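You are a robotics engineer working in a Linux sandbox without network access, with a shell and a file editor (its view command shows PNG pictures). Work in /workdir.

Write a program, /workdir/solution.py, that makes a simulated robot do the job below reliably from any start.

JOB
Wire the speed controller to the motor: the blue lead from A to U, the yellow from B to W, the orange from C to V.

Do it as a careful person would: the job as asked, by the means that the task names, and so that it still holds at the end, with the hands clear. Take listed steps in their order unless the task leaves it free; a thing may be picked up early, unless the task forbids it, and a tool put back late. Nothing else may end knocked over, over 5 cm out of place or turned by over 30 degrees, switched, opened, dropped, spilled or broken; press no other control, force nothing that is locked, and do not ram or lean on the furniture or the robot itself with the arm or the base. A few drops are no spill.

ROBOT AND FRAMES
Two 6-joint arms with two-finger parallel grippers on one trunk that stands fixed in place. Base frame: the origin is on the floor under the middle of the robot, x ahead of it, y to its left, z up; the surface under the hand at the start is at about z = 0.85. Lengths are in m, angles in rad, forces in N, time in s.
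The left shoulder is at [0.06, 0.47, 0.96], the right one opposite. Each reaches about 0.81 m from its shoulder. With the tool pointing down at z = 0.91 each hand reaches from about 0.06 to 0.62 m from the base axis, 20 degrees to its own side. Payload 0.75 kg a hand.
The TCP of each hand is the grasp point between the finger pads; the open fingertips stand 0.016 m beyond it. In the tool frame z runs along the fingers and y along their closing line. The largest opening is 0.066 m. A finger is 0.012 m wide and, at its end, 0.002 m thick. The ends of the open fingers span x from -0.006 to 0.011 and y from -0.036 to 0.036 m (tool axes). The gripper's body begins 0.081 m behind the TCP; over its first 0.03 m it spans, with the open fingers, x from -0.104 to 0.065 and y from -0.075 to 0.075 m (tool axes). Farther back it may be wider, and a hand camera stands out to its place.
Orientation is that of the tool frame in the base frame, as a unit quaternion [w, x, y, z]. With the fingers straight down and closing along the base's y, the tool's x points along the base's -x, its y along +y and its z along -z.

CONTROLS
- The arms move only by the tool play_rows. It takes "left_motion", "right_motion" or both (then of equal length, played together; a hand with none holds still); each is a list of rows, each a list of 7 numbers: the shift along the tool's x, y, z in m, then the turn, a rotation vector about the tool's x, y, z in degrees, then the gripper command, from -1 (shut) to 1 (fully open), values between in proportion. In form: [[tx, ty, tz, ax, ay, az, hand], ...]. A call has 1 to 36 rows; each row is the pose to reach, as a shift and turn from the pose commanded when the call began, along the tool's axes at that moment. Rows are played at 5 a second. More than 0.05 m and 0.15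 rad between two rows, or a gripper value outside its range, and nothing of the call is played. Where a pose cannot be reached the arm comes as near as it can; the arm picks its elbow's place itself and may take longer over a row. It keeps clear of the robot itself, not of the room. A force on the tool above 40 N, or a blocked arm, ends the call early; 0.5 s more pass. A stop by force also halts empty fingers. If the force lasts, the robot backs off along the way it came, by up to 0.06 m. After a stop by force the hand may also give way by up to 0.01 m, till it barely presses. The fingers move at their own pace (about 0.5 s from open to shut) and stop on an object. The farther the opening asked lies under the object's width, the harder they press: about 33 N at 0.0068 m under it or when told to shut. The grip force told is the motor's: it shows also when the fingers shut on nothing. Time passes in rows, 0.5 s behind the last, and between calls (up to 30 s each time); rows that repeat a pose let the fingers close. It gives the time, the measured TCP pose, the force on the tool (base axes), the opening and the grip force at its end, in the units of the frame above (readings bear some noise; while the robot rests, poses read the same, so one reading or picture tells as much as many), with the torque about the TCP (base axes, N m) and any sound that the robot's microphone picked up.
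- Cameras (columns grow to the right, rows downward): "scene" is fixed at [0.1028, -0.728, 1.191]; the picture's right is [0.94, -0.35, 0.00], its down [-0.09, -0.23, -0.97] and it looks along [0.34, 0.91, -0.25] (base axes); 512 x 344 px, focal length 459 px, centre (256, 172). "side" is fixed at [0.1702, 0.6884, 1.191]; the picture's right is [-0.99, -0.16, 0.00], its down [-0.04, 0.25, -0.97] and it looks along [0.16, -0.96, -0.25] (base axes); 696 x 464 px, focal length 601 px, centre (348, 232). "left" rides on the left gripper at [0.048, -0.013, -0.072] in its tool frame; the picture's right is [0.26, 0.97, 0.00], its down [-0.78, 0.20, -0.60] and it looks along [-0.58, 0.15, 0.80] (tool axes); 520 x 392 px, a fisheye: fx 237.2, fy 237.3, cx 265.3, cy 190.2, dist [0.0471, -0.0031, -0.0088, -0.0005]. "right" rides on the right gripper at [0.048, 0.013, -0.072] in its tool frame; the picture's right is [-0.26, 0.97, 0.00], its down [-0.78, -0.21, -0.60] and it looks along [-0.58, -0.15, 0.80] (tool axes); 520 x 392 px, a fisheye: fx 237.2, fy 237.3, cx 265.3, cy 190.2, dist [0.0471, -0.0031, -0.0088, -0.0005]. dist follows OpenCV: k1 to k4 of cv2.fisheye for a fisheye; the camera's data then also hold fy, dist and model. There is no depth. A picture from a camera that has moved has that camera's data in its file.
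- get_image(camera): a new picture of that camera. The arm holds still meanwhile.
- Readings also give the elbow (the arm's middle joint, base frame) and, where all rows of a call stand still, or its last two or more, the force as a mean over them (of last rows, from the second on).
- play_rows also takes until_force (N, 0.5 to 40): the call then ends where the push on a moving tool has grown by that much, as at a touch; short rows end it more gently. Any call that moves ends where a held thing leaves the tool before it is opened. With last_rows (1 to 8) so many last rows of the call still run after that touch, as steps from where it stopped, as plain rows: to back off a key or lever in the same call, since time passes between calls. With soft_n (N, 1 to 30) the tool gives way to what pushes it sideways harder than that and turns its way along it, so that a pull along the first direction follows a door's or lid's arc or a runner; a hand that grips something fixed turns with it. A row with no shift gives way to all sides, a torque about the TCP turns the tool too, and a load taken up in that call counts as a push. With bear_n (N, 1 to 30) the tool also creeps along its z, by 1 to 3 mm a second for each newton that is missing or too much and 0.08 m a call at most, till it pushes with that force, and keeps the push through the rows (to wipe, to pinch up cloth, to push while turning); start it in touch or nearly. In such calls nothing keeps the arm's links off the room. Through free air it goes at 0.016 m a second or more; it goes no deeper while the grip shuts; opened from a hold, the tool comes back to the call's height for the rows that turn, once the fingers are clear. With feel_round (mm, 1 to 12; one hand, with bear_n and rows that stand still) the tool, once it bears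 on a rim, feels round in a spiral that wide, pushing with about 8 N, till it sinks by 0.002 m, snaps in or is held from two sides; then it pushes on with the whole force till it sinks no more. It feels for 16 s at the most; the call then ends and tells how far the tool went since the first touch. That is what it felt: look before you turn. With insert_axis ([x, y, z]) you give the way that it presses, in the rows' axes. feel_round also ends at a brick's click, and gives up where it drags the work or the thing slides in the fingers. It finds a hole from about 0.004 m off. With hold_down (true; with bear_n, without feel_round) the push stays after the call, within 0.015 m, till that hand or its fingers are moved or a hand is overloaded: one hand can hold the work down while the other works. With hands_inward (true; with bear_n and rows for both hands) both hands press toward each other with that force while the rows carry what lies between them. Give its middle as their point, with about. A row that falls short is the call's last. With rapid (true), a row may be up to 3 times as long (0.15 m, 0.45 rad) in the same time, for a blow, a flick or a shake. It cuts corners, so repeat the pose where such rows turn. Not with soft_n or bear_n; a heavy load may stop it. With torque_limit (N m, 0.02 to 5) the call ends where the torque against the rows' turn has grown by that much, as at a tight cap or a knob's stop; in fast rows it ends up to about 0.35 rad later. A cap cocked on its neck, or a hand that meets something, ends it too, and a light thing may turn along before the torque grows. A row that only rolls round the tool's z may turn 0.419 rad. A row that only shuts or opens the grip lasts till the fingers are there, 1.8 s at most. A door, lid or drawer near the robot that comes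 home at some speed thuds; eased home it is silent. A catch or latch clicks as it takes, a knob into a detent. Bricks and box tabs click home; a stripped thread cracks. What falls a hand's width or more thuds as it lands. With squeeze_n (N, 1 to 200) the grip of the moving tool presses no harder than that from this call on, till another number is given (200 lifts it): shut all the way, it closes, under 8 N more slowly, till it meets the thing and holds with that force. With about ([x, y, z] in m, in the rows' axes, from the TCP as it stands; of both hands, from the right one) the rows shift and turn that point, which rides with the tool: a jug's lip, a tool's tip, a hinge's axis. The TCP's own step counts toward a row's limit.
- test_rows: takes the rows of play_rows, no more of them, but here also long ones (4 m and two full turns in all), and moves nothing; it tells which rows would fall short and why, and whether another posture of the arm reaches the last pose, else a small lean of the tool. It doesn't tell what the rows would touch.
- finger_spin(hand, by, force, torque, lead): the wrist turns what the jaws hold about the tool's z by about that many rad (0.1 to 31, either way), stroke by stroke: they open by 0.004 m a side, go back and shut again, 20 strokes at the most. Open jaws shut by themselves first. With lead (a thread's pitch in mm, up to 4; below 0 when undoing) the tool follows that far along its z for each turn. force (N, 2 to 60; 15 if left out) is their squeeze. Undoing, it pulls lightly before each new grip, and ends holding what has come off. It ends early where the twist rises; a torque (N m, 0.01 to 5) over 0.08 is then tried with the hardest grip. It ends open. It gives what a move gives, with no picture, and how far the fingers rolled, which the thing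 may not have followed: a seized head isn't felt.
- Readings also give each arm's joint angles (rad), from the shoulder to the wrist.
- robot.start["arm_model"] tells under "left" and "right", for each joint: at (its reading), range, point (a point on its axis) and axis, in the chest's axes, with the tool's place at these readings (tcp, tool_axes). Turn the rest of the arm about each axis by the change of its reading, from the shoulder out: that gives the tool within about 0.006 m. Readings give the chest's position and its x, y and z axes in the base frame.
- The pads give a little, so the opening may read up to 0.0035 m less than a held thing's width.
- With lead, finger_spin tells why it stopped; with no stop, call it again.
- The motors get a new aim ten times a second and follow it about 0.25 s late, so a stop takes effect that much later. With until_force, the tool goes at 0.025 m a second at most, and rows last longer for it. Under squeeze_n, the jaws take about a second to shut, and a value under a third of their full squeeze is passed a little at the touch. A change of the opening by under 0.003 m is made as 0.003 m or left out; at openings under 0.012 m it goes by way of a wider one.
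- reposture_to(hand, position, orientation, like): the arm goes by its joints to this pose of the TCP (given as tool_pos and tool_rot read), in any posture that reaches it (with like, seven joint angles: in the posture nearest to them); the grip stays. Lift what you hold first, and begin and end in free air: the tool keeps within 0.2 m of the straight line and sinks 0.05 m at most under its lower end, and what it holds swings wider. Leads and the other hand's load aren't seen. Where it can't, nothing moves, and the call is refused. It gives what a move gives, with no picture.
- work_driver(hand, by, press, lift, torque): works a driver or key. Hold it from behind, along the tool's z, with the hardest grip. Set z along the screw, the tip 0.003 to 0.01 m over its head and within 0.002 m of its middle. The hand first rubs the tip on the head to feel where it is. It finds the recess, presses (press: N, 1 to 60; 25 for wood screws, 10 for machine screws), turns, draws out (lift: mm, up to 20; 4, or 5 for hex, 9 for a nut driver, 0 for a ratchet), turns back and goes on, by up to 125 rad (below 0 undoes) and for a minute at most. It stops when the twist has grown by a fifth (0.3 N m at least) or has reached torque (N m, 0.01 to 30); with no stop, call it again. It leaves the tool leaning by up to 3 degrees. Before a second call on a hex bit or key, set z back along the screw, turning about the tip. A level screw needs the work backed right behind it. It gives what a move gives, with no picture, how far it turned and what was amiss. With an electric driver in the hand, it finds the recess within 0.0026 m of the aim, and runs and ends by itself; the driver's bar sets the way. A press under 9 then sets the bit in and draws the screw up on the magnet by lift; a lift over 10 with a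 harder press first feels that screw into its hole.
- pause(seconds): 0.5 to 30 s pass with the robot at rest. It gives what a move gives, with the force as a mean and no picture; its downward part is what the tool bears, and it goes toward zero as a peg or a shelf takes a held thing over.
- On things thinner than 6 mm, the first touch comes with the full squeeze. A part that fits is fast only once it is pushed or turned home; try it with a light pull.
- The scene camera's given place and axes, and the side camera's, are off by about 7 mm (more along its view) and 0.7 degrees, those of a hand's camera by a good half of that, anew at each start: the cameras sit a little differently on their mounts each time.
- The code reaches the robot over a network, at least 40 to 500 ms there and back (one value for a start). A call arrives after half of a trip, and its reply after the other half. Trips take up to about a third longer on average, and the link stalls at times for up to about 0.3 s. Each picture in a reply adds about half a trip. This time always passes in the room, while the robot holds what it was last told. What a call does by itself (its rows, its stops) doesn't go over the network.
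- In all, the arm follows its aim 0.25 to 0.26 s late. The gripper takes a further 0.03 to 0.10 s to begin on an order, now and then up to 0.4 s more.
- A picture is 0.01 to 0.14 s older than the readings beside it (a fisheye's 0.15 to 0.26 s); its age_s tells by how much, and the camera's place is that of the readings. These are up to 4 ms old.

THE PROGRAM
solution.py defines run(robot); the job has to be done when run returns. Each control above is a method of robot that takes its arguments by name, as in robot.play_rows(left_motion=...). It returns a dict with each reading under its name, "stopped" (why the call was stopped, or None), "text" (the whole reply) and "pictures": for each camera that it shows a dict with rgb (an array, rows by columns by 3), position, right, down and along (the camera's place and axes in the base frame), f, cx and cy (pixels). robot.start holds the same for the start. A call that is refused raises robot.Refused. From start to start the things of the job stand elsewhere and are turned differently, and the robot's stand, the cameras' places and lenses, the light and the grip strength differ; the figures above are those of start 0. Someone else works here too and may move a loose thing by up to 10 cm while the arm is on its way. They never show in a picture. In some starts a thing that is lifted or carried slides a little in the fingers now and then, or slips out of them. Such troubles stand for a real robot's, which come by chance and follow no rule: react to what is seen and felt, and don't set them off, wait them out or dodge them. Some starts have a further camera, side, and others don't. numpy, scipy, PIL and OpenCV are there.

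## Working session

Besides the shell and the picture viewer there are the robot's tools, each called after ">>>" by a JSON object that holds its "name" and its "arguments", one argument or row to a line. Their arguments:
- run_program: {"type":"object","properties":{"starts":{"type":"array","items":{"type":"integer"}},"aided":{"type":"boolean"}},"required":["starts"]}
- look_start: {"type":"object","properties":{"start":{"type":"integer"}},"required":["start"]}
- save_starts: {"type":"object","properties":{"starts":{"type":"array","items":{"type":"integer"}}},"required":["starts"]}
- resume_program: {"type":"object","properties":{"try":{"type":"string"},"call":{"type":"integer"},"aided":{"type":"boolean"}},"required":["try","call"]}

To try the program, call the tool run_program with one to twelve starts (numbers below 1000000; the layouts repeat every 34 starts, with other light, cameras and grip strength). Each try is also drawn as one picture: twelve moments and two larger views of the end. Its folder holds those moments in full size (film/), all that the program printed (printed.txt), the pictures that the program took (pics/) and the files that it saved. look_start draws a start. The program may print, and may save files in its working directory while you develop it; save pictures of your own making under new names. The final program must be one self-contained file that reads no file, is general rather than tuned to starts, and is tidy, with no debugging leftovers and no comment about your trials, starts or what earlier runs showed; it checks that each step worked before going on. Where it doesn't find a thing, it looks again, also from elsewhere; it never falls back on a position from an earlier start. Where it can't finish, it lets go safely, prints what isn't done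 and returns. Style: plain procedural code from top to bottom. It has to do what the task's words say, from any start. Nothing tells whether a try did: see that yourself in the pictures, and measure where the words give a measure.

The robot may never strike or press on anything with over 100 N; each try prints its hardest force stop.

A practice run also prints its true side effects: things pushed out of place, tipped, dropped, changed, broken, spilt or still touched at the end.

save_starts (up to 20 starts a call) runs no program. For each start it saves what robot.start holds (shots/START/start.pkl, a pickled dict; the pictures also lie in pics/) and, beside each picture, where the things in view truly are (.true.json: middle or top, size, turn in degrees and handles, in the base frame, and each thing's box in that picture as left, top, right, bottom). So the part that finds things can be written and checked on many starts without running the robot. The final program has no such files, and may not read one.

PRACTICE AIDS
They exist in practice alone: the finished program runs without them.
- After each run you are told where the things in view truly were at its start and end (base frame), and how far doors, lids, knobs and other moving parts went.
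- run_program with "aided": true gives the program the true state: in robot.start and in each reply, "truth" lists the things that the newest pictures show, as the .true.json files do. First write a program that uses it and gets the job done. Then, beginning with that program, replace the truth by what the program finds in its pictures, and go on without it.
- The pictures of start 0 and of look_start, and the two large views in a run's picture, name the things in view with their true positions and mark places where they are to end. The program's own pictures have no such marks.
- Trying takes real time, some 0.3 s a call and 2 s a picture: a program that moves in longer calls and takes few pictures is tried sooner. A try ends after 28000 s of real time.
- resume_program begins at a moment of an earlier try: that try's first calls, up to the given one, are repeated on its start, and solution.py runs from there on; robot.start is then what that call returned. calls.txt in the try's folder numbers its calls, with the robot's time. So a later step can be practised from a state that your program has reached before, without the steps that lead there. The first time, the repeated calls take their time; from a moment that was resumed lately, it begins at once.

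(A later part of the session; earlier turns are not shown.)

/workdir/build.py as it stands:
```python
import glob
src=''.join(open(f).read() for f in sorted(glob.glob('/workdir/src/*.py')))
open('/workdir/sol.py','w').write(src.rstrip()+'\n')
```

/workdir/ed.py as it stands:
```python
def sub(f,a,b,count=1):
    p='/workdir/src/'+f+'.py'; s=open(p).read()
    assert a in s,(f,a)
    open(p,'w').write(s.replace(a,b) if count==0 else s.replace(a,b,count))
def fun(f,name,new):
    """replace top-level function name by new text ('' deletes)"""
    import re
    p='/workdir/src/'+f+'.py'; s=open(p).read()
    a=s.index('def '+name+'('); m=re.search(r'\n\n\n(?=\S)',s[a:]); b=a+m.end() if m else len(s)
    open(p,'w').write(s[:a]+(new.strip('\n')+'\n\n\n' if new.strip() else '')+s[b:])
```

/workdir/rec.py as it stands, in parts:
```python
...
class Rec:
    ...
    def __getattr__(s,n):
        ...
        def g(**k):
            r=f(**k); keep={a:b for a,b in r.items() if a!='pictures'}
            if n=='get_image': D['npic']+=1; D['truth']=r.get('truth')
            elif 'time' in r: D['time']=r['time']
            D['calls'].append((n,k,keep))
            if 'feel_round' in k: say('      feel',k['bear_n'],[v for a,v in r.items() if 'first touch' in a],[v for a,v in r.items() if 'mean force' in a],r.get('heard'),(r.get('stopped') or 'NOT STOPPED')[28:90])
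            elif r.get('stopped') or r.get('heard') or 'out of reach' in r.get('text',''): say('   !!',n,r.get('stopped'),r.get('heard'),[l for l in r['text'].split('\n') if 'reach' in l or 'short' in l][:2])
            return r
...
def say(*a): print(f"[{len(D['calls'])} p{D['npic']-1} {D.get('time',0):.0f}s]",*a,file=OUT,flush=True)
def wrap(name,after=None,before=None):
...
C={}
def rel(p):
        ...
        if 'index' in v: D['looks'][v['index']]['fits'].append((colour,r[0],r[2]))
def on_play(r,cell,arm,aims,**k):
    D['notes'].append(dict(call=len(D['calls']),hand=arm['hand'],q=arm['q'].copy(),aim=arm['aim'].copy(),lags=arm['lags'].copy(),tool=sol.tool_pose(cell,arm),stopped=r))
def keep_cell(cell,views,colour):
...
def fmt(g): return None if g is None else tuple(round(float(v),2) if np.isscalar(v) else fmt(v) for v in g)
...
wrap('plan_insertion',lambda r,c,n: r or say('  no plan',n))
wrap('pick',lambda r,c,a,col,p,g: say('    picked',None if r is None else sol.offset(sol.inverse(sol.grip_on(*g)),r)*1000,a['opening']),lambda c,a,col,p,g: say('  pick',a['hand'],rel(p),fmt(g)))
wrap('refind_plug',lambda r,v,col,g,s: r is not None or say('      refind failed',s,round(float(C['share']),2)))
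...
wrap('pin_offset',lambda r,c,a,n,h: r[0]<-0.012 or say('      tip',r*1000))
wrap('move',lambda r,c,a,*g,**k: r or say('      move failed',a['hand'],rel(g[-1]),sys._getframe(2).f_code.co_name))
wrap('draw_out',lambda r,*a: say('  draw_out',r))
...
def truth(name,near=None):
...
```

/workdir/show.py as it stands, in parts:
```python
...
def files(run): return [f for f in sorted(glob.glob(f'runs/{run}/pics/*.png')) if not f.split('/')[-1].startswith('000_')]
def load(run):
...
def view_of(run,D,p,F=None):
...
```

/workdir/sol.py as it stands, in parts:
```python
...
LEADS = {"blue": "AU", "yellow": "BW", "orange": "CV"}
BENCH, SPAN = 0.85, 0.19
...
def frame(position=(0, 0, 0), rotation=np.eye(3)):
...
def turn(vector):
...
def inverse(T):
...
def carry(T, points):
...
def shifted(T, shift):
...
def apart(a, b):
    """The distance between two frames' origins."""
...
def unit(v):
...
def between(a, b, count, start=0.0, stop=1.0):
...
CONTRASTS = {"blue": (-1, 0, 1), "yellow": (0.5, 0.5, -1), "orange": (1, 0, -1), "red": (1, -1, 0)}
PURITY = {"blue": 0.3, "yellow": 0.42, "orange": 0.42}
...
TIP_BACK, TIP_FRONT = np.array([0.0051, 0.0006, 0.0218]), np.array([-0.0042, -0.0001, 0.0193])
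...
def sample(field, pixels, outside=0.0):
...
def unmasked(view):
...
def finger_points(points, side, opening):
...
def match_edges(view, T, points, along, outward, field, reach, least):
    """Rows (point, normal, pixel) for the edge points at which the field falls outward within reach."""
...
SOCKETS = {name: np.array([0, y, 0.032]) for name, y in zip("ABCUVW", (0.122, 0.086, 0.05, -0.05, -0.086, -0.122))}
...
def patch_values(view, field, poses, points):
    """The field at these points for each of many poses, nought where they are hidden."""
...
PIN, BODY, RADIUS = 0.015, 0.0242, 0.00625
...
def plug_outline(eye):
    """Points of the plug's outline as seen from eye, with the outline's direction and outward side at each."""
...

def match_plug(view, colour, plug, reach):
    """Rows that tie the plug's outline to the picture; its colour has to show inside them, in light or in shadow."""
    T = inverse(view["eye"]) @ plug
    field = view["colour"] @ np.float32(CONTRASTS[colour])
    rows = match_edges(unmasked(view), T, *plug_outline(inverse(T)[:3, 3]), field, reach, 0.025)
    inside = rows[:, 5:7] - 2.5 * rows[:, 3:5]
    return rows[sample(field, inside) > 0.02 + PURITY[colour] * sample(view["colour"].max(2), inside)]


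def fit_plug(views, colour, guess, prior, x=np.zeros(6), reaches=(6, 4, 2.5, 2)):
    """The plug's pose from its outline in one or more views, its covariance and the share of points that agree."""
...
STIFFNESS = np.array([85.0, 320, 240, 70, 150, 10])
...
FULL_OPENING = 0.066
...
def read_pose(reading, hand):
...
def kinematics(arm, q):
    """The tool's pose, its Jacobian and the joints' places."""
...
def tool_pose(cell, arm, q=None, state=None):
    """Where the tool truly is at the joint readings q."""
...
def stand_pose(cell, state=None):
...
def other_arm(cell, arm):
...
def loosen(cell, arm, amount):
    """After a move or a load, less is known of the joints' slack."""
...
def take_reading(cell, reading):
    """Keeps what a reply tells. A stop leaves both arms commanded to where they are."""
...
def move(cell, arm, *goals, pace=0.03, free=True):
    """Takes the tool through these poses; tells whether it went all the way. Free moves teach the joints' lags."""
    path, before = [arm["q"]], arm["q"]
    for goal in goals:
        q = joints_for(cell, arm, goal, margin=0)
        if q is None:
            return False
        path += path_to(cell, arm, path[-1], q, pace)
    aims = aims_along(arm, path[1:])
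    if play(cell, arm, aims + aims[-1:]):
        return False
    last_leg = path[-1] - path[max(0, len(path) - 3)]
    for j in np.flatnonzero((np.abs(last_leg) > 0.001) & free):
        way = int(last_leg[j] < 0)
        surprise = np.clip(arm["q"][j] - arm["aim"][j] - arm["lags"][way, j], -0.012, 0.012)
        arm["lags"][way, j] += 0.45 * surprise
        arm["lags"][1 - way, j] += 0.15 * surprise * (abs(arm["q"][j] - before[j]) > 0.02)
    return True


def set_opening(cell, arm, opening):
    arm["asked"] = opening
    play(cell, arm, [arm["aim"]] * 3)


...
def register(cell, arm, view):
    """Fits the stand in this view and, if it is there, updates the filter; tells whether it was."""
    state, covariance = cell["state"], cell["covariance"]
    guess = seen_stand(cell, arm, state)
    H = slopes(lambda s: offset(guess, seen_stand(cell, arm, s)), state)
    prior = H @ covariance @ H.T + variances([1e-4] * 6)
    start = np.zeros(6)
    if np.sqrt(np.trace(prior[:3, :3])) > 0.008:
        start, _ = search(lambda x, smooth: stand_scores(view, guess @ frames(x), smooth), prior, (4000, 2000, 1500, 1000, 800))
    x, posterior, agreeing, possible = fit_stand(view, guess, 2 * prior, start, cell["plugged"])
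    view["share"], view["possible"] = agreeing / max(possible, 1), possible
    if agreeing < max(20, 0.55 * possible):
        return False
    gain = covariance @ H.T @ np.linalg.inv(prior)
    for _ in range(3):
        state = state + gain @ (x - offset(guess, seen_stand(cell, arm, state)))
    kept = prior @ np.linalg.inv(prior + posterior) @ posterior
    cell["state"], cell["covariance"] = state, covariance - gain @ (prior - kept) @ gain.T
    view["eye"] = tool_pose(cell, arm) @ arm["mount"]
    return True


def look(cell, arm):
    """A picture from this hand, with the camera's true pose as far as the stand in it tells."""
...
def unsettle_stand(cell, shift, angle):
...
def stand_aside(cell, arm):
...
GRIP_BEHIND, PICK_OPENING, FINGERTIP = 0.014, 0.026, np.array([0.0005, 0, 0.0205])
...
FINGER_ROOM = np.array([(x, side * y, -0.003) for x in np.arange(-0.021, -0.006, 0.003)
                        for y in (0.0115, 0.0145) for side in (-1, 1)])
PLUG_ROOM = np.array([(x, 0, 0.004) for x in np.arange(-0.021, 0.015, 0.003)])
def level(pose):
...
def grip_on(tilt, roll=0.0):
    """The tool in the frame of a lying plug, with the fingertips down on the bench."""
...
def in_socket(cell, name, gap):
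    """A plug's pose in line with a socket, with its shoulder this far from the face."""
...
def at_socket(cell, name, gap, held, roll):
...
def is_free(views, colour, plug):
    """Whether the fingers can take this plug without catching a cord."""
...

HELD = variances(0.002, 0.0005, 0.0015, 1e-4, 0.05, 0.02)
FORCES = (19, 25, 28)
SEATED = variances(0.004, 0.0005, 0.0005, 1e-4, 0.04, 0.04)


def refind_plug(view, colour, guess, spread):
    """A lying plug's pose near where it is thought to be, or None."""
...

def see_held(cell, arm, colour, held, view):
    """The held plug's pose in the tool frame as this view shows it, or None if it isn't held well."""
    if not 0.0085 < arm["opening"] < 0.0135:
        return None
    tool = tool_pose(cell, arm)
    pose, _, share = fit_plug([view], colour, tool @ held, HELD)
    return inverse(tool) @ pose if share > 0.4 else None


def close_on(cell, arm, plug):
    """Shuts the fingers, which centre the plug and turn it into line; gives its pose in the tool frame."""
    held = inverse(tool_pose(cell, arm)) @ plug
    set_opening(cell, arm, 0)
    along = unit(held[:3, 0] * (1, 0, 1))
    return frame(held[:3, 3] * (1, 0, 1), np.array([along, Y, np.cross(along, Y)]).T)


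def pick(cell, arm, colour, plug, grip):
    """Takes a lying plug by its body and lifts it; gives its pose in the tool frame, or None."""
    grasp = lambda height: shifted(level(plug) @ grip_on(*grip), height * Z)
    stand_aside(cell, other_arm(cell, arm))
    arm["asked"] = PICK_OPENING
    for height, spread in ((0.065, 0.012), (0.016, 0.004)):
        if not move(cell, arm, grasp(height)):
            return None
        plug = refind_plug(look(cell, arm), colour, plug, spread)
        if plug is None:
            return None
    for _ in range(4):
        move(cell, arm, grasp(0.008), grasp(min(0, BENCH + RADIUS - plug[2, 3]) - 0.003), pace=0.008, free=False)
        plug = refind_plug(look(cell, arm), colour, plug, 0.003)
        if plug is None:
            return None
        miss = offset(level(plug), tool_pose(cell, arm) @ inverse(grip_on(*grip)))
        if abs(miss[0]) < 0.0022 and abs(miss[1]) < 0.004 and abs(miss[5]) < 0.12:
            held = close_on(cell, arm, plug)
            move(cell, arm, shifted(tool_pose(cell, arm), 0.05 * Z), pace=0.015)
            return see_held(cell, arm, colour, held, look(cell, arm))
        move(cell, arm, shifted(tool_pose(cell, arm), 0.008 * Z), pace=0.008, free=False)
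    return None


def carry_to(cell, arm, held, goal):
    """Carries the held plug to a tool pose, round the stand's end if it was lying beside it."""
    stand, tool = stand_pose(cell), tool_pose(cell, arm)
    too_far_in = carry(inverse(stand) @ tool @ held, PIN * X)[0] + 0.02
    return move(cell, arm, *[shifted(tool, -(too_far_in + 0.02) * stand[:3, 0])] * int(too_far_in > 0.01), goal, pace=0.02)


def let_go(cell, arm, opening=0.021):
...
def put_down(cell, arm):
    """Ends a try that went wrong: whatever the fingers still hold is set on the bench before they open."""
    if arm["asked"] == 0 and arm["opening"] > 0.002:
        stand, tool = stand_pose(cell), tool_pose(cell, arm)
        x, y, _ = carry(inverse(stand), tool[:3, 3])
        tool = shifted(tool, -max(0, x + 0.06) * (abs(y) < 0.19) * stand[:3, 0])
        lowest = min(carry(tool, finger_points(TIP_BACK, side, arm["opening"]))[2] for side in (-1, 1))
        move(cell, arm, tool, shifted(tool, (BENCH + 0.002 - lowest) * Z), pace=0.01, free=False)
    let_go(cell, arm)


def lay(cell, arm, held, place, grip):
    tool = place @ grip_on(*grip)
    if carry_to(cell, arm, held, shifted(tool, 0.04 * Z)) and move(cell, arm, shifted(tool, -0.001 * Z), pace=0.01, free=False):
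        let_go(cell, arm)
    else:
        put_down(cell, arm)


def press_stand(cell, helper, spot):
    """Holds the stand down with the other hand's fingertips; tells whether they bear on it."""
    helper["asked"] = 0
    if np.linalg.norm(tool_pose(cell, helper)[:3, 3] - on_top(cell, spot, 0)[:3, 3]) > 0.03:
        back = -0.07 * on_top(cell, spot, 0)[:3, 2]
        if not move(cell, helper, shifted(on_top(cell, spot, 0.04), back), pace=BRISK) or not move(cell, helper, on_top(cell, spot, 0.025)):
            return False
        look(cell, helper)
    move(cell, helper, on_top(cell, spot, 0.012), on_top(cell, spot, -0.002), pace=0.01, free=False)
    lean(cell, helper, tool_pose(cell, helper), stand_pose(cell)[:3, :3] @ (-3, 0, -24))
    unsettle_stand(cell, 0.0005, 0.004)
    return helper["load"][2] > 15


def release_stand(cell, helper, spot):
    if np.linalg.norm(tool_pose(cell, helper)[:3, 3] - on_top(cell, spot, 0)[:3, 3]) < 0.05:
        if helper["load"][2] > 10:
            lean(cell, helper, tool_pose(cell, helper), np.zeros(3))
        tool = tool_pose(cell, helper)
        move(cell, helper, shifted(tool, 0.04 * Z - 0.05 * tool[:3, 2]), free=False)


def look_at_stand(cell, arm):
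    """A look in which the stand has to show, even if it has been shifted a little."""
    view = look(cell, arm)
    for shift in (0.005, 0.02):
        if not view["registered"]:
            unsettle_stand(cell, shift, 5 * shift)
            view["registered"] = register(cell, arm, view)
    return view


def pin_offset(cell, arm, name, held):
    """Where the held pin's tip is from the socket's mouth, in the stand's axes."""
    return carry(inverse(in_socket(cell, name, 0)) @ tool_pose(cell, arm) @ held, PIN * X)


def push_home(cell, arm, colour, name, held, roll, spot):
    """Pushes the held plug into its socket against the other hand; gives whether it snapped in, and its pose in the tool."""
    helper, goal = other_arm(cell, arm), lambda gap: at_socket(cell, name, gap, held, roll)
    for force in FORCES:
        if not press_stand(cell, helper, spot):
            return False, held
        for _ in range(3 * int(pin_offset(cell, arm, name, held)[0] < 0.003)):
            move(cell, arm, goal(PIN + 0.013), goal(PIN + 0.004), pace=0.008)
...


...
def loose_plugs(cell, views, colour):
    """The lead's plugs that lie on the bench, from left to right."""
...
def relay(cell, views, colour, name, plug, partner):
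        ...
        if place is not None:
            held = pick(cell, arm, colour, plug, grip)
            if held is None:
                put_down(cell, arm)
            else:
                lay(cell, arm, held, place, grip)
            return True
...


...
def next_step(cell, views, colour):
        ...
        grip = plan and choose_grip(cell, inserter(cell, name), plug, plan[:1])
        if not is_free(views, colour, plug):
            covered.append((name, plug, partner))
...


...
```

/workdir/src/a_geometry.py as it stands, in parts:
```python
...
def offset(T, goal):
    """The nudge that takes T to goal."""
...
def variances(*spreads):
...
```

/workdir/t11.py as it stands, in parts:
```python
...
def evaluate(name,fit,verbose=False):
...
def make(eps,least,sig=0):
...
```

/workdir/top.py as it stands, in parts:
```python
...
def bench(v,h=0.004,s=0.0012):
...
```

```bash
cd /workdir && cat > t13.py <<'E'
from t12 import *
def prior2(sz,pitch,sy,yaw):
    J=np.eye(6); J[2,4]=-GRIP_BEHIND; J[1,5]=GRIP_BEHIND
    return J@variances(0.004,sy,sz,1e-4,pitch,yaw)@J.T
def fm2(*a):
    def f(v,col,g):
        p,_,sh=fit_plug([v],col,v['tool']@ref,prior2(*a),offset(v['tool']@ref,g)); return p,sh
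    return f
for eps in (0.25,0.4):
    sol.match_plug=make(eps,0.08*0.3/(eps+0.2))
    for a in ((0.00015,0.05,0.0004,0.003),(0.00015,0.12,0.0004,0.003),(0.00008,0.12,0.0001,0.003),(0.00015,0.12,0.0004,0.008)):
        evaluate(f'{eps} {a}',fm2(*a))
E
time python3 t13.py
```

```text
0.25 (0.00015, 0.05, 0.0004, 0.003) light 32 mean [ 0.   0.4 -0. ] sd [0.8 0.7 1.9] max [2.2 2.  5.2] share 0.81 min 0.56
0.25 (0.00015, 0.05, 0.0004, 0.003) dark  16 mean [ 1.7  1.5 -0.6] sd [0.8 0.9 0.6] max [1.5 1.3 1. ] share 0.56 min 0.42
0.25 (0.00015, 0.12, 0.0004, 0.003) light 32 mean [-0.2  0.5  0.7] sd [0.6 0.8 1.5] max [1.4 2.  3.4] share 0.81 min 0.54
0.25 (0.00015, 0.12, 0.0004, 0.003) dark  16 mean [ 1.7  1.4 -0.5] sd [0.8 0.7 0.7] max [1.5 1.2 1.5] share 0.56 min 0.42
0.25 (8e-05, 0.12, 0.0001, 0.003) light 32 mean [-0.1  0.4  0.5] sd [0.6 0.8 1.4] max [1.4 2.3 3.3] share 0.80 min 0.60
0.25 (8e-05, 0.12, 0.0001, 0.003) dark  16 mean [ 1.8  1.6 -0.6] sd [0.9 0.9 0.8] max [1.5 2.1 1.9] share 0.54 min 0.42
0.25 (0.00015, 0.12, 0.0004, 0.008) light 32 mean [-0.2  0.5  0.8] sd [0.6 0.8 1.6] max [1.3 2.  3.4] share 0.82 min 0.54
0.25 (0.00015, 0.12, 0.0004, 0.008) dark  16 mean [ 1.7  1.5 -0.3] sd [0.8 0.7 0.6] max [1.5 1.3 1.3] share 0.57 min 0.44
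0.4 (0.00015, 0.05, 0.0004, 0.003) light 32 mean [ 0.2  0.3 -0.4] sd [0.8 0.7 1.6] max [2.  1.8 4.7] share 0.87 min 0.60
0.4 (0.00015, 0.05, 0.0004, 0.003) dark  16 mean [ 1.8  1.7 -0.9] sd [0.8 0.9 0.6] max [1.5 1.4 1.1] share 0.59 min 0.48
0.4 (0.00015, 0.12, 0.0004, 0.003) light 32 mean [0.  0.4 0.2] sd [0.6 0.7 1.2] max [1.3 1.8 2.6] share 0.89 min 0.60
0.4 (0.00015, 0.12, 0.0004, 0.003) dark  16 mean [ 1.8  1.6 -0.8] sd [0.8 0.8 0.6] max [1.5 1.3 1.2] share 0.58 min 0.46
0.4 (8e-05, 0.12, 0.0001, 0.003) light 32 mean [0.  0.3 0. ] sd [0.6 0.7 1.2] max [1.3 2.2 2.9] share 0.84 min 0.58
0.4 (8e-05, 0.12, 0.0001, 0.003) dark  16 mean [ 1.8  1.8 -1. ] sd [0.9 0.9 0.9] max [1.6 2.1 1.9] share 0.55 min 0.44
0.4 (0.00015, 0.12, 0.0004, 0.008) light 32 mean [0.  0.3 0.2] sd [0.6 0.7 1.3] max [1.3 1.8 2.7] share 0.89 min 0.58
0.4 (0.00015, 0.12, 0.0004, 0.008) dark  16 mean [ 1.8  1.7 -0.7] sd [0.8 0.8 0.5] max [1.5 1.4 1.1] share 0.59 min 0.46
real	0m50.743s
user	0m50.436s
sys	0m0.528s
```

```bash
cd /workdir && cat > t14.py <<'E'
import sys,numpy as np,sol,show
from sol import *
np.set_printoptions(linewidth=200,precision=2,suppress=True)
for run in sys.argv[1:]:
    D=show.load(run); F=show.files(run)
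    for k,(call,col,idx,cell) in enumerate(D['cells']):
        views=[show.view_of(run,D,D['looks'][i]['pic'],F) for i in idx]
        for plug in loose_plugs(cell,views,col):
            if is_free(views,col,plug): continue
            P=np.vstack([FINGER_ROOM,PLUG_ROOM]); p=inverse(stand_pose(cell))@plug
            print(run,k,col,p[:3,3]*1000,[[round(float(patch_values(v,v[c],inverse(v['eye'])@plug[None],FINGER_ROOM if c==col else P).max()),2) for v in views] for c in LEADS],[round(apart(v['eye'],plug),2) for v in views])
E
python3 t14.py 012_start0 012_start7; grep -n "refind failed\|held None" runs/012*/trace.txt runs/011*/trace.txt | cut -c1-120 | head -40
```

```text
012_start0 3 blue [-36.61 -35.93   5.84] [[0.76, 0.0], [0.0, 0.0], [0.0, 0.0]] [np.float64(0.34), np.float64(0.38)]
012_start0 4 blue [-44.74 -37.03   6.5 ] [[0.69, 0.0], [0.01, 0.04], [0.0, 0.0]] [np.float64(0.34), np.float64(0.37)]
012_start0 6 yellow [-138.25  -10.97    6.89] [[0.0, 0.88], [0.0, 0.6], [0.0, 0.0]] [np.float64(0.34), np.float64(0.33)]
012_start0 7 yellow [-86.22 118.77   6.57] [[0.44, 0.77], [0.0, 0.86], [0.0, 0.0]] [np.float64(0.39), np.float64(0.32)]
012_start0 7 yellow [-121.64  -24.57    5.45] [[0.99, 0.73], [0.97, 0.0], [0.0, 0.0]] [np.float64(0.32), np.float64(0.35)]
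012_start7 8 yellow [-134.17  -31.04    7.26] [[0.0, 0.0], [0.47, 0.0], [0.0, 0.0]] [np.float64(0.33), np.float64(0.36)]
012_start7 9 orange [-77.44 -70.37   8.21] [[0.97, 1.0], [0.08, 0.01], [0.0, 0.49]] [np.float64(0.33), np.float64(0.38)]
runs/012_start0/trace.txt:41:[109 p37 214s]       refind failed 0.003 0.5
runs/012_start0/trace.txt:114:[273 p88 526s]       refind failed 0.004 0.4
runs/012_start0/trace.txt:118:[290 p94 550s]       held None 0.4 0.0109
runs/012_start0/trace.txt:122:[305 p99 573s]       refind failed 0.003 0.48
runs/012_start0/trace.txt:126:[322 p105 596s]       refind failed 0.003 0.35
runs/011_start0/trace.txt:6:[34 p13 49s]       held None 0.42 0.0109
runs/011_start0/trace.txt:11:[50 p19 72s]       held None 0.46 0.0105
runs/011_start0/trace.txt:16:[66 p25 95s]       held None 0.44 0.0105
runs/011_start0/trace.txt:20:[82 p31 118s]       held None 0.48 0.0109
runs/011_start0/trace.txt:24:[98 p37 141s]       held None 0.5 0.0109
runs/011_start0/trace.txt:28:[114 p43 164s]       held None 0.48 0.0109
runs/011_start0/trace.txt:32:[130 p49 187s]       held None 0.46 0.0105
runs/011_start0/trace.txt:36:[146 p55 211s]       held None 0.5 0.0105
runs/011_start0/trace.txt:40:[162 p61 234s]       held None 0.5 0.0105
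runs/011_start0/trace.txt:98:[294 p102 457s]       held None 0.52 0.0109
runs/011_start0/trace.txt:103:[310 p108 479s]       held None 0.48 0.0109
runs/011_start0/trace.txt:108:[326 p114 500s]       held None 0.5 0.0109
runs/011_start7/trace.txt:6:[32 p12 48s]       refind failed 0.003 0.52
runs/011_start7/trace.txt:10:[49 p18 72s]       held None 0.42 0.0107
runs/011_start7/trace.txt:14:[65 p24 96s]       held None 0.38 0.0107
runs/011_start7/trace.txt:19:[81 p30 120s]       held None 0.52 0.0108
runs/011_start7/trace.txt:24:[98 p36 147s]       held None 0.5 0.0109
runs/011_start7/trace.txt:29:[117 p43 177s]       held None 0.5 0.0109
runs/011_start7/trace.txt:34:[133 p49 203s]       held None 0.44 0.0109
runs/011_start7/trace.txt:39:[149 p55 229s]       held None 0.52 0.0107
runs/011_start7/trace.txt:44:[165 p61 256s]       held None 0.46 0.0108
runs/011_start7/trace.txt:48:[181 p67 280s]       held None 0.44 0.0107
runs/011_start7/trace.txt:74:[255 p93 409s]       held None 0.48 0.0107
runs/011_start7/trace.txt:79:[271 p99 432s]       held None 0.42 0.0107
runs/011_start7/trace.txt:84:[287 p105 454s]       held None 0.46 0.0107
runs/011_start7/trace.txt:89:[303 p111 477s]       held None 0.46 0.0107
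runs/011_start7/trace.txt:94:[319 p117 500s]       held None 0.46 0.0107
runs/011_start7/trace.txt:99:[335 p123 522s]       held None 0.44 0.0107
runs/011_start7/trace.txt:104:[351 p129 545s]       held None 0.5 0.0107
runs/011_start7/trace.txt:109:[367 p135 567s]       held None 0.52 0.0107
runs/011_start7/trace.txt:116:[385 p142 594s]       held None 0.38 0.0107
runs/011_start7/trace.txt:121:[404 p148 624s]       held None 0.5 0.0107
```

```bash
cd /workdir && cp -r src src_v3 && python3 - <<'E'
from ed import *
fun('d_plugs','match_plug','''
def match_plug(view, colour, plug, reach):
    """Rows that tie the plug's outline to the picture; its colour has to show inside them, in light or in shadow."""
    T = inverse(view["eye"]) @ plug
    contrast, brightness = view["colour"] @ np.float32(CONTRASTS[colour]), view["colour"].max(2)
    rows = match_edges(unmasked(view), T, *plug_outline(inverse(T)[:3, 3]), contrast / (brightness + 0.4), reach, 0.035)
    inside = rows[:, 5:7] - 2.5 * rows[:, 3:5]
    return rows[sample(contrast, inside) > 0.02 + PURITY[colour] * sample(brightness, inside)]
''')
fun('e_arms','feel_in','')
fun('e_arms','play','''
def play(cell, *motions):
    """Commands joint aims, one a row, given as (arm, aims) for one arm or both; tells whether all were played."""
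    for first in range(0, len(motions[0][1]), 36):
        rows, ends = {}, []
        for arm, aims in motions:
            grip = float(np.clip(2 * arm["asked"] / FULL_OPENING - 1, -1, 1))
            poses = [kinematics(arm, aim)[0] for aim in aims[first:first + 36]]
            steps = [offset(arm["command"], pose) for pose in poses]
            rows[arm["hand"] + "_motion"] = [[*map(float, step[:3]), *map(float, np.degrees(step[3:])), grip] for step in steps]
            ends.append((arm, aims[first + len(poses) - 1], poses[-1]))
        reading = cell["robot"].play_rows(**rows)
        short = "out of reach" in reading["text"]
        take_reading(cell, reading)
        for arm, aim, pose in ends:
            arm["aim"], arm["command"] = (arm["q"], read_pose(reading, arm["hand"])) if short or reading["stopped"] else (aim, pose)
        if short or reading["stopped"]:
            return False
    return True
''')
sub('e_arms','    if play(cell, arm, aims + aims[-1:]):','    if not play(cell, (arm, aims + aims[-1:])):')
sub('e_arms','play(cell, arm, [arm["aim"]] * 3)','play(cell, (arm, [arm["aim"]] * 3))')
fun('e_arms','lean','''
def lean(cell, *pushes):
    """Commands each (arm, force) as far beyond where it is as its soft joints need to push with that force."""
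    aims, count = [], 0
    for arm, force in pushes:
        bend = kinematics(arm, arm["q"])[1][:3].T @ force / STIFFNESS
        share = np.clip(0.5 + bend / 0.01, 0, 1)
        aim = arm["q"] + bend - share * arm["lags"][0] - (1 - share) * arm["lags"][1]
        aims.append(np.clip(aim, arm["range"][:, 0] + 0.1, arm["range"][:, 1] - 0.1))
        way = offset(arm["command"], kinematics(arm, aims[-1])[0])
        count = max(count, int(max(np.linalg.norm(way[:3]) / 0.008, np.linalg.norm(way[3:]) / 0.1)) + 2)
        loosen(cell, arm, 0.15)
    return play(cell, *[(arm, [*between(arm["aim"], aim, count)[1:], aim]) for (arm, _), aim in zip(pushes, aims)])
''')
sub('f_looking','''    if agreeing < max(20, 0.55 * possible):''','''    if agreeing < max(20 if start.any() else 8, 0.55 * possible):''')

sub('h_handling','''HELD = variances(0.002, 0.0005, 0.0015, 1e-4, 0.05, 0.02)
FORCES = (19, 25, 28)
SEATED = variances(0.004, 0.0005, 0.0005, 1e-4, 0.04, 0.04)
''','''# A held plug may slide along itself and pitch about the pads, but hardly move otherwise.
PIVOT = np.eye(6) + GRIP_BEHIND * np.block([[np.zeros((3, 3)), np.cross(X, np.eye(3)).T * -1], [np.zeros((3, 6))]])
HELD = PIVOT @ variances(0.004, 0.0004, 0.00015, 1e-4, 0.12, 0.006) @ PIVOT.T
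SEATED = variances(0.004, 0.0005, 0.0005, 1e-4, 0.04, 0.04)
PROBES = np.array([(0, 0, 0), (0, 0, 0), (0, 1.8, -0.5), (0, -1.8, -0.5), (0, 0, -2), (0, 0, 2)]) / 1000
FORCES, HOLDING_DOWN = (9, 13, 17, 21, 25, 29, 33), 26
''')
fun('h_handling','see_held','''
def see_held(cell, arm, colour, view):
    """Updates the held plug's pose in the tool frame from this view; tells whether it is held well."""
    tool = tool_pose(cell, arm)
    pose, _, share = fit_plug([view], colour, tool @ arm["taken"], HELD, offset(arm["taken"], arm["held"]))
    arm["held"] = inverse(tool) @ pose
    return share > 0.33 and 0.0085 < arm["opening"] < 0.0135
''')
fun('h_handling','close_on','''
def tip_height(cell, arm):
    """How high the lower fingertip is over the bench."""
    return min(carry(tool_pose(cell, arm), finger_points(TIP_BACK, side, arm["opening"]))[2] for side in (-1, 1)) - BENCH


def close_on(cell, arm, plug):
    """Shuts the fingers, which centre the plug and turn it into line, and keeps its pose in the tool frame."""
    set_opening(cell, arm, 0)
    held = inverse(tool_pose(cell, arm)) @ plug
    along, middle = unit(held[:3, 0] * (1, 0, 1)), carry(held, -GRIP_BEHIND * X)
    middle -= held[:3, 1] * middle[1] / held[1, 1]
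    arm["taken"] = arm["held"] = frame(middle + GRIP_BEHIND * along, np.array([along, Y, np.cross(along, Y)]).T)
''')
fun('h_handling','pick','''
def pick(cell, arm, colour, plug, grip):
    """Takes a lying plug by its body and lifts it; tells whether it is held."""
    grasp = lambda height: shifted(level(plug) @ grip_on(*grip), height * Z)
    stand_aside(cell, other_arm(cell, arm))
    arm["asked"] = PICK_OPENING
    for height, spread in ((0.065, 0.012), (0.016, 0.004)):
        plug = refind_plug(look(cell, arm), colour, plug, spread) if move(cell, arm, grasp(height)) else None
        if plug is None:
            return False
    for _ in range(4):
        move(cell, arm, grasp(0.008), grasp(min(0, BENCH + RADIUS - plug[2, 3]) - 0.004), pace=0.008, free=False)
        view = look(cell, arm)
        plug = refind_plug(view, colour, plug, 0.003)
        if plug is None:
            return False
        ray = carry(plug, -GRIP_BEHIND * X) - view["eye"][:3, 3]
        plug = shifted(plug, ray / ray[2] * (BENCH + tip_height(cell, arm) + RADIUS - carry(plug, -GRIP_BEHIND * X)[2]))
        miss = offset(level(plug), tool_pose(cell, arm) @ inverse(grip_on(*grip)))
        if abs(miss[0]) < 0.0025 and abs(miss[1]) < 0.004 and abs(miss[5]) < 0.12:
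            close_on(cell, arm, plug)
            move(cell, arm, shifted(tool_pose(cell, arm), 0.05 * Z), pace=0.015)
            return see_held(cell, arm, colour, look(cell, arm))
        move(cell, arm, shifted(tool_pose(cell, arm), 0.008 * Z), pace=0.008, free=False)
    return False
''')
sub('h_handling','def carry_to(cell, arm, held, goal):','def carry_to(cell, arm, goal):')
sub('h_handling','inverse(stand) @ tool @ held, PIN * X)[0] + 0.02','inverse(stand) @ tool @ arm["held"], PIN * X)[0] + 0.02')
sub('h_handling','''        lowest = min(carry(tool, finger_points(TIP_BACK, side, arm["opening"]))[2] for side in (-1, 1))
        move(cell, arm, tool, shifted(tool, (BENCH + 0.002 - lowest) * Z), pace=0.01, free=False)''','''        move(cell, arm, tool, shifted(tool, (0.002 - tip_height(cell, arm)) * Z), pace=0.01, free=False)''')
sub('h_handling','def lay(cell, arm, held, place, grip):','def lay(cell, arm, place, grip):')
sub('h_handling','carry_to(cell, arm, held, shifted(tool, 0.04 * Z))','carry_to(cell, arm, shifted(tool, 0.04 * Z))')
sub('h_handling','lean(cell, helper, tool_pose(cell, helper), stand_pose(cell)[:3, :3] @ (-3, 0, -24))','lean(cell, (helper, -4 * stand_pose(cell)[:3, 0] - HOLDING_DOWN * Z))')
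sub('h_handling','lean(cell, helper, tool_pose(cell, helper), np.zeros(3))','lean(cell, (helper, np.zeros(3)))')
fun('h_handling','look_at_stand','''
def watch(cell, arm, colour):
    """Looks at the stand, which may have been shifted a little, and at the held plug; tells whether both are there."""
    view = look(cell, arm)
    for shift in (0.005, 0.02):
        if not view["registered"] and view["possible"] > 25:
            unsettle_stand(cell, shift, 5 * shift)
            view["registered"] = register(cell, arm, view)
    return see_held(cell, arm, colour, view) and (view["registered"] or view["possible"] <= 25)
''')
fun('h_handling','pin_offset','''
def pin_offset(cell, arm, name):
    """Where the held pin's tip is from the socket's mouth, in the stand's axes."""
    return carry(inverse(in_socket(cell, name, 0)) @ tool_pose(cell, arm) @ arm["held"], PIN * X)
''')
fun('h_handling','push_home','''
def enter(cell, arm, colour, name, roll, probe):
    """Lines the pin up by sight and slides it in; tells whether it went in, or None if plug or stand were lost."""
    goal = lambda depth, aside: shifted(at_socket(cell, name, PIN - depth, arm["held"], roll), stand_pose(cell)[:3, :3] @ aside)
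    for _ in range(3):
        if not move(cell, arm, goal(-0.013, probe), goal(-0.004, probe), pace=0.008) or not watch(cell, arm, colour):
            return None
        if np.linalg.norm((pin_offset(cell, arm, name) - probe)[1:]) < 0.0015:
            break
    move(cell, arm, goal(-0.001, probe), goal(0.009, probe / 2), pace=0.004, free=False)
    if not watch(cell, arm, colour):
        return None
    tip = pin_offset(cell, arm, name)
    if tip[0] > 0.005 and np.linalg.norm(tip[1:]) < 0.006:
        return True
    # The tip bears on the face, which tells how far from the camera the plug truly is.
    ray = carry(arm["held"], PIN * X) - arm["mount"][:3, 3]
    fix = -0.7 * np.clip(tip[0], -0.005, 0.005) * ray / (ray @ arm["held"][:3, 0])
    arm["taken"], arm["held"] = shifted(arm["taken"], fix), shifted(arm["held"], fix)
    move(cell, arm, shifted(tool_pose(cell, arm), -0.008 * stand_pose(cell)[:3, 0]), pace=0.008, free=False)
    return False


def push_home(cell, arm):
    """Pushes ever harder along the socket while the other hand holds against it, till the plug snaps in."""
    forward, start = stand_pose(cell)[:3, 0], tool_pose(cell, arm)
    push = lambda force: lean(cell, (arm, force * forward), (other_arm(cell, arm), -(2 + 0.4 * force) * forward - HOLDING_DOWN * Z))
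    for force in FORCES:
        if "snap" in cell["heard"] or apart(start, tool_pose(cell, arm)) > 0.022 or not push(force):
            break
    push(3)
    unsettle_stand(cell, 0.002, 0.015)
    return "snap" in cell["heard"]
''')
fun('h_handling','insert','''
def insert(cell, arm, colour, name, roll, spot):
    """Takes the held plug to its socket and seats it; tells whether that worked. The hands end empty."""
    helper, seated = other_arm(cell, arm), False
    if carry_to(cell, arm, shifted(at_socket(cell, name, 0.045, arm["held"], roll), 0.03 * Z)) and watch(cell, arm, colour):
        move(cell, arm, at_socket(cell, name, 0.036, arm["held"], roll), pace=0.015)
        pushes = 0
        for probe in PROBES if press_stand(cell, helper, spot) else ():
            cell["heard"] = ""
            entered = enter(cell, arm, colour, name, roll, probe)
            seated = entered and push_home(cell, arm) or "snap" in cell["heard"]
            pushes += bool(entered)
            if seated or entered is None or pushes == 2:
                break
            if entered:
                move(cell, arm, shifted(tool_pose(cell, arm), -0.02 * stand_pose(cell)[:3, 0]), pace=0.008, free=False)
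                watch(cell, arm, colour)
    if seated:
        let_go(cell, arm)
    else:
        put_down(cell, arm)
    release_stand(cell, helper, spot)
    return seated
''')
sub('i_wiring','''            held = pick(cell, arm, colour, plug, grip)
            if held is None:
                put_down(cell, arm)
            else:
                lay(cell, arm, held, place, grip)''','''            if pick(cell, arm, colour, plug, grip):
                lay(cell, arm, place, grip)
            else:
                put_down(cell, arm)''')
sub('i_wiring','''    held = pick(cell, arm, colour, plug, grip)
    if held is None:
        put_down(cell, arm)
    elif insert(cell, arm, colour, name, held, *plan[1:]):''','''    if not pick(cell, arm, colour, plug, grip):
        put_down(cell, arm)
    elif insert(cell, arm, colour, name, *plan[1:]):''')
sub('i_wiring','if not is_free(views, colour, plug):','if False:')
s=open('rec.py').read()
s=s.replace("""def on_play(r,cell,arm,aims,**k):
    D['notes']""","""def on_play(r,cell,*motions):
    arm=motions[0][0]; C['cell']=cell
    D['notes']""")
a=s.index("wrap('pick'"); b=s.index("wrap('move'")
s=s[:a]+'''wrap('pick',lambda r,c,a,col,p,g: say('    picked',r,sol.offset(sol.inverse(sol.grip_on(*g)),a['held'])*1000 if r else '',a['opening']),lambda c,a,col,p,g: say('  pick',a['hand'],rel(p),fmt(g)))
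wrap('refind_plug',lambda r,v,col,g,s: r is not None or say('      refind failed',s,round(float(C['share']),2)))
wrap('see_held',lambda r,c,a,col,v: r or say('      not held',round(float(C['share']),2),a['opening']))
wrap('lay',None,lambda c,a,p,g: say('  lay',rel(p)))
wrap('insert',lambda r,*a: say('    seated',r),lambda c,a,col,n,roll,spot: say('  insert',n,round(roll,2),fmt(spot)))
wrap('press_stand',lambda r,c,a,s: say('      press',r,a['load'][:3],sol.carry(sol.inverse(sol.stand_pose(c))@sol.tool_pose(c,a),sol.FINGERTIP)*1000))
def true_tip(c,a,n):
    L=D['looks'][-1]
    if not L['truth'] or not L['fits']: return ''
    col=L['fits'][-1][0]; st=truth('motor test stand'); t=truth(col+' plug',(sol.tool_pose(c,a)@a['held'])[:3,3])
    if not st or not t: return ''
    S=sol.frame(np.array(st['centre'])*[1,1,0]+[0,0,0.85],sol.turn(np.radians(st['yaw']+90)*sol.Z))@sol.frame(-0.032*sol.X)
    ax=sol.turn(np.radians(t['yaw']+90)*sol.Z)@sol.turn(-np.radians(t['tilt']-90)*sol.Y)@sol.X
    return (sol.carry(sol.inverse(S),np.array(t['centre'])+0.0243*ax)-sol.SOCKETS[n])*1000
wrap('pin_offset',lambda r,c,a,n: say('      tip',r*1000,true_tip(c,a,n),'sh %.2f'%C['share'],D['looks'][-1]['possible'],a['load'][:3]))
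def on_push(r,c,a):
    k=C['k0']; N=[n for n in D['notes'] if n['call']>k]; t0=C['t0']; S=sol.stand_pose(c)[:3,:3]
    say('      push',r,*[f"{(n['tool'][:3,3]-t0)@S*1000}F{np.array(D['calls'][n['call']-1][2][a['hand']+'_force'])@S}" for n in N])
def pre_push(c,a): C['k0']=len(D['calls']); C['t0']=sol.tool_pose(c,a)[:3,3]
wrap('push_home',on_push,pre_push)
'''+s[b:]
s=s.replace("elif r.get('stopped') or r.get('heard') or","elif r.get('stopped') or r.get('heard') not in (None,'snap') or")
open('rec.py','w').write(s)
E
python3 build.py && python3 -c "
import sol,numpy as np
np.set_printoptions(suppress=True,precision=3);print(sol.PIVOT)"
```

```text
[[ 1.     0.     0.     0.     0.     0.   ]
 [ 0.     1.     0.     0.     0.     0.014]
 [ 0.     0.     1.     0.    -0.014  0.   ]
 [ 0.     0.     0.     1.     0.     0.   ]
 [ 0.     0.     0.     0.     1.     0.   ]
 [ 0.     0.     0.     0.     0.     1.   ]]
```

>>> {"name": "run_program", "arguments": {
  "starts": [0,7,20,25],
  "aided": true
}}

```text
start 0: the program ran to its end; ended at 1169 s after 829 calls; force stops 0; side effects: none; picture: runs/013_start0/film.png
truly, at the start (base frame, m): yellow lead middle [0.298, 0.137, 0.853]; yellow plug middle [0.385, 0.169, 0.856], turned -101.0 degrees; yellow plug middle [0.366, 0.075, 0.856], turned -101.0 degrees; orange lead middle [0.288, -0.045, 0.853]; orange plug middle [0.366, 0.003, 0.856], turned -90.0 degrees; orange plug middle [0.366, -0.093, 0.856], turned -90.0 degrees; blue lead middle [0.289, -0.179, 0.853]; blue plug middle [0.367, -0.13, 0.856], turned -89.0 degrees; blue plug middle [0.369, -0.226, 0.856], turned -89.0 degrees; motor test stand middle [0.487, -0.015, 0.883], turned -90.0 degrees; receiver switch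 middle [0.563, -0.096, 0.873], slid to 0.0 (shut 0.0, open 0.01); servo test board middle [0.595, -0.14, 0.872], turned -84.0 degrees; servo arm middle [0.627, -0.182, 0.899], turned to -0.0 degrees (shut -50.0, open 50.0)
truly, at the end (base frame, m): yellow lead middle [0.32, 0.044, 0.853]; yellow plug middle [0.397, 0.069, 0.856], turned -105.0 degrees; yellow plug middle [0.398, 0.025, 0.857], turned -71.0 degrees; orange lead middle [0.327, -0.052, 0.863]; orange plug middle [0.384, 0.036, 0.856], turned -62.0 degrees; orange plug middle [0.415, -0.109, 0.882], turned -95.0 degrees; blue lead middle [0.319, -0.042, 0.853]; blue plug middle [0.395, -0.003, 0.856], turned -96.0 degrees; blue plug middle [0.397, -0.055, 0.856], turned -65.0 degrees; spares tray middle [0.59, 0.365, 0.857], turned -87.0 degrees; new battery plug middle [0.626, 0.398, 0.856], turned -90.0 degrees; new charge port middle [0.637, 0.337, 0.86], turned -87.0 degrees; servo arm middle [0.627, -0.182, 0.899], turned to -0.0 degrees (shut -50.0, open 50.0); receiver switch middle [0.563, -0.096, 0.873], slid to 0.0 (shut 0.0, open 0.01); servo test board middle [0.595, -0.14, 0.872], turned -84.0 degrees; motor test stand middle [0.467, -0.027, 0.883], turned -95.0 degrees
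truly, parts that move: receiver switch slides from 0 (shut) to 10 (open) mm: 0 at the start, 0 to 0 on the way, 0 at the end; servo arm turns from -50 (shut) to 50 (open) degrees: -0 at the start, -0 to -0 on the way, -0 at the end; tester button slides from 0 (shut) to 3 (open) mm: -0 at the start, -0 to -0 on the way, -0 at the end
Not done: blue in A, blue in U, yellow in B, yellow in W, orange in C, orange in V

start 7: the program ran to its end; ended at 1721 s after 1133 calls; force stops 0; side effects: none; picture: runs/013_start7/film.png
truly, at the start (base frame, m): yellow lead middle [0.254, 0.234, 0.853]; yellow plug middle [0.346, 0.226, 0.856], turned -127.0 degrees; yellow plug middle [0.289, 0.149, 0.856], turned -127.0 degrees; orange lead middle [0.241, 0.013, 0.853]; orange plug middle [0.319, 0.061, 0.856], turned -90.0 degrees; orange plug middle [0.319, -0.035, 0.856], turned -90.0 degrees; blue lead middle [0.266, -0.116, 0.853]; blue plug middle [0.347, -0.071, 0.856], turned -92.0 degrees; blue plug middle [0.343, -0.167, 0.856], turned -92.0 degrees; motor test stand middle [0.437, 0.035, 0.883], turned -90.0 degrees; cover screw middle [0.499, 0.388, 0.854], turned 3.0 degrees; receiver switch middle [0.513, -0.046, 0.873], slid to 0.0 (shut 0.0, open 0.01); cover screw middle [0.511, 0.388, 0.854], turned 3.0 degrees; servo test board middle [0.545, -0.09, 0.872], turned -84.0 degrees; spares tray middle [0.54, 0.415, 0.857], turned -87.0 degrees; servo arm middle [0.577, -0.132, 0.899], turned to -0.0 degrees (shut -50.0, open 50.0)
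truly, at the end (base frame, m): yellow lead middle [0.266, 0.098, 0.859]; yellow plug middle [0.357, 0.126, 0.857], turned -103.0 degrees; yellow plug middle [0.324, 0.024, 0.857], turned -110.0 degrees; orange lead middle [0.251, -0.004, 0.853]; orange plug middle [0.32, 0.066, 0.856], turned -72.0 degrees; orange plug middle [0.335, -0.041, 0.856], turned -81.0 degrees; blue lead middle [0.297, 0.053, 0.862]; blue plug middle [0.353, 0.149, 0.856], turned -64.0 degrees; blue plug middle [0.381, -0.006, 0.882], turned -88.0 degrees; cover screw middle [0.499, 0.388, 0.854], turned 3.0 degrees; cover screw middle [0.511, 0.388, 0.854], turned 3.0 degrees; spares tray middle [0.54, 0.415, 0.857], turned -87.0 degrees; motor test stand middle [0.42, 0.045, 0.883], turned -88.0 degrees; new charge port middle [0.587, 0.387, 0.86], turned -87.0 degrees; new battery plug middle [0.576, 0.448, 0.856], turned -90.0 degrees; servo arm middle [0.577, -0.132, 0.899], turned to -0.0 degrees (shut -50.0, open 50.0)
truly, parts that move: receiver switch slides from 0 (shut) to 10 (open) mm: 0 at the start, 0 to 0 on the way, 0 at the end; servo arm turns from -50 (shut) to 50 (open) degrees: -0 at the start, -0 to -0 on the way, -0 at the end; tester button slides from 0 (shut) to 3 (open) mm: -0 at the start, -0 to -0 on the way, -0 at the end
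Not done: blue in A, yellow in B, yellow in W, orange in C, orange in V

start 20: the program ran to its end; ended at 1054 s after 680 calls; force stops 0; side effects: none; picture: runs/013_start20/film.png
truly, at the start (base frame, m): yellow lead middle [0.241, 0.105, 0.853]; yellow plug middle [0.303, 0.173, 0.856], turned -74.0 degrees; yellow plug middle [0.33, 0.081, 0.856], turned -74.0 degrees; orange lead middle [0.257, -0.058, 0.853]; orange plug middle [0.327, 0.001, 0.856], turned -81.0 degrees; orange plug middle [0.342, -0.094, 0.856], turned -81.0 degrees; blue lead middle [0.24, -0.191, 0.853]; blue plug middle [0.314, -0.136, 0.856], turned -85.0 degrees; blue plug middle [0.323, -0.232, 0.856], turned -85.0 degrees; motor test stand middle [0.434, -0.047, 0.883], turned -90.0 degrees; receiver switch middle [0.513, -0.096, 0.873], slid to 0.0 (shut 0.0, open 0.01); servo arm middle [0.577, -0.182, 0.899], turned to -0.0 degrees (shut -50.0, open 50.0); servo test board middle [0.545, -0.14, 0.872], turned -84.0 degrees; cover screw middle [0.487, 0.337, 0.854], turned 3.0 degrees; cover screw middle [0.499, 0.338, 0.854], turned 3.0 degrees; cover screw middle [0.523, 0.339, 0.854], turned 3.0 degrees
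truly, at the end (base frame, m): yellow lead middle [0.247, 0.008, 0.855]; yellow plug middle [0.344, 0.038, 0.856], turned -104.0 degrees; yellow plug middle [0.294, -0.078, 0.856], turned -119.0 degrees; orange lead middle [0.276, -0.056, 0.855]; orange plug middle [0.343, -0.001, 0.856], turned -92.0 degrees; orange plug middle [0.363, -0.121, 0.856], turned -105.0 degrees; blue lead middle [0.267, -0.057, 0.853]; blue plug middle [0.344, -0.028, 0.856], turned -104.0 degrees; blue plug middle [0.347, -0.091, 0.856], turned -82.0 degrees; cover screw middle [0.499, 0.338, 0.854], turned 3.0 degrees; cover screw middle [0.511, 0.338, 0.854], turned 3.0 degrees; cover screw middle [0.523, 0.339, 0.854], turned 3.0 degrees; spares tray middle [0.54, 0.365, 0.857], turned -87.0 degrees; new battery lead middle [0.548, 0.382, 0.854]; new board plug middle [0.579, 0.371, 0.855], turned -90.0 degrees; new battery plug middle [0.576, 0.398, 0.856], turned -90.0 degrees
truly, parts that move: receiver switch slides from 0 (shut) to 10 (open) mm: 0 at the start, 0 to 0 on the way, 0 at the end; servo arm turns from -50 (shut) to 50 (open) degrees: -0 at the start, -0 to -0 on the way, -0 at the end; tester button slides from 0 (shut) to 3 (open) mm: -0 at the start, -0 to -0 on the way, -0 at the end
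Not done: blue in A, blue in U, yellow in B, yellow in W, orange in C, orange in V

start 25: the program ran to its end; ended at 571 s after 351 calls; force stops 0; side effects: none; picture: runs/013_start25/film.png
truly, at the start (base frame, m): yellow lead middle [0.334, 0.207, 0.853]; yellow plug middle [0.392, 0.279, 0.856], turned -71.0 degrees; yellow plug middle [0.424, 0.189, 0.856], turned -70.0 degrees; orange lead middle [0.348, 0.04, 0.853]; orange plug middle [0.407, 0.11, 0.856], turned -72.0 degrees; orange plug middle [0.437, 0.02, 0.856], turned -70.0 degrees; blue lead middle [0.346, -0.033, 0.854]; blue plug middle [0.439, -0.037, 0.856], turned -124.0 degrees; blue plug middle [0.385, -0.117, 0.856], turned -124.0 degrees; motor test stand middle [0.535, 0.048, 0.883], turned -89.0 degrees; receiver switch middle [0.613, 0.004, 0.873], slid to 0.0 (shut 0.0, open 0.01); servo test board middle [0.645, -0.04, 0.872], turned -84.0 degrees; servo arm middle [0.677, -0.082, 0.899], turned to -0.0 degrees (shut -50.0, open 50.0)
truly, at the end (base frame, m): yellow lead middle [0.333, 0.056, 0.855]; yellow plug middle [0.384, 0.13, 0.856], turned -67.0 degrees; yellow plug middle [0.428, 0.042, 0.856], turned -70.0 degrees; orange lead middle [0.332, 0.058, 0.855]; orange plug middle [0.402, 0.112, 0.857], turned -77.0 degrees; orange plug middle [0.373, 0.092, 0.857], turned -14.0 degrees; blue lead middle [0.35, -0.007, 0.854]; blue plug middle [0.389, 0.066, 0.856], turned -68.0 degrees; blue plug middle [0.45, -0.003, 0.856], turned -63.0 degrees; motor test stand middle [0.535, 0.048, 0.883], turned -89.0 degrees; spares tray middle [0.64, 0.465, 0.857], turned -87.0 degrees; new charge port middle [0.687, 0.437, 0.86], turned -87.0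 degrees
truly, parts that move: receiver switch slides from 0 (shut) to 10 (open) mm: 0 at the start, 0 to 0 on the way, 0 at the end; servo arm turns from -50 (shut) to 50 (open) degrees: -0 at the start, -0 to -0 on the way, -0 at the end; tester button slides from 0 (shut) to 3 (open) mm: -0 at the start, -0 to -0 on the way, -0 at the end
Not done: blue in A, blue in U, yellow in B, yellow in W, orange in C, orange in V
```

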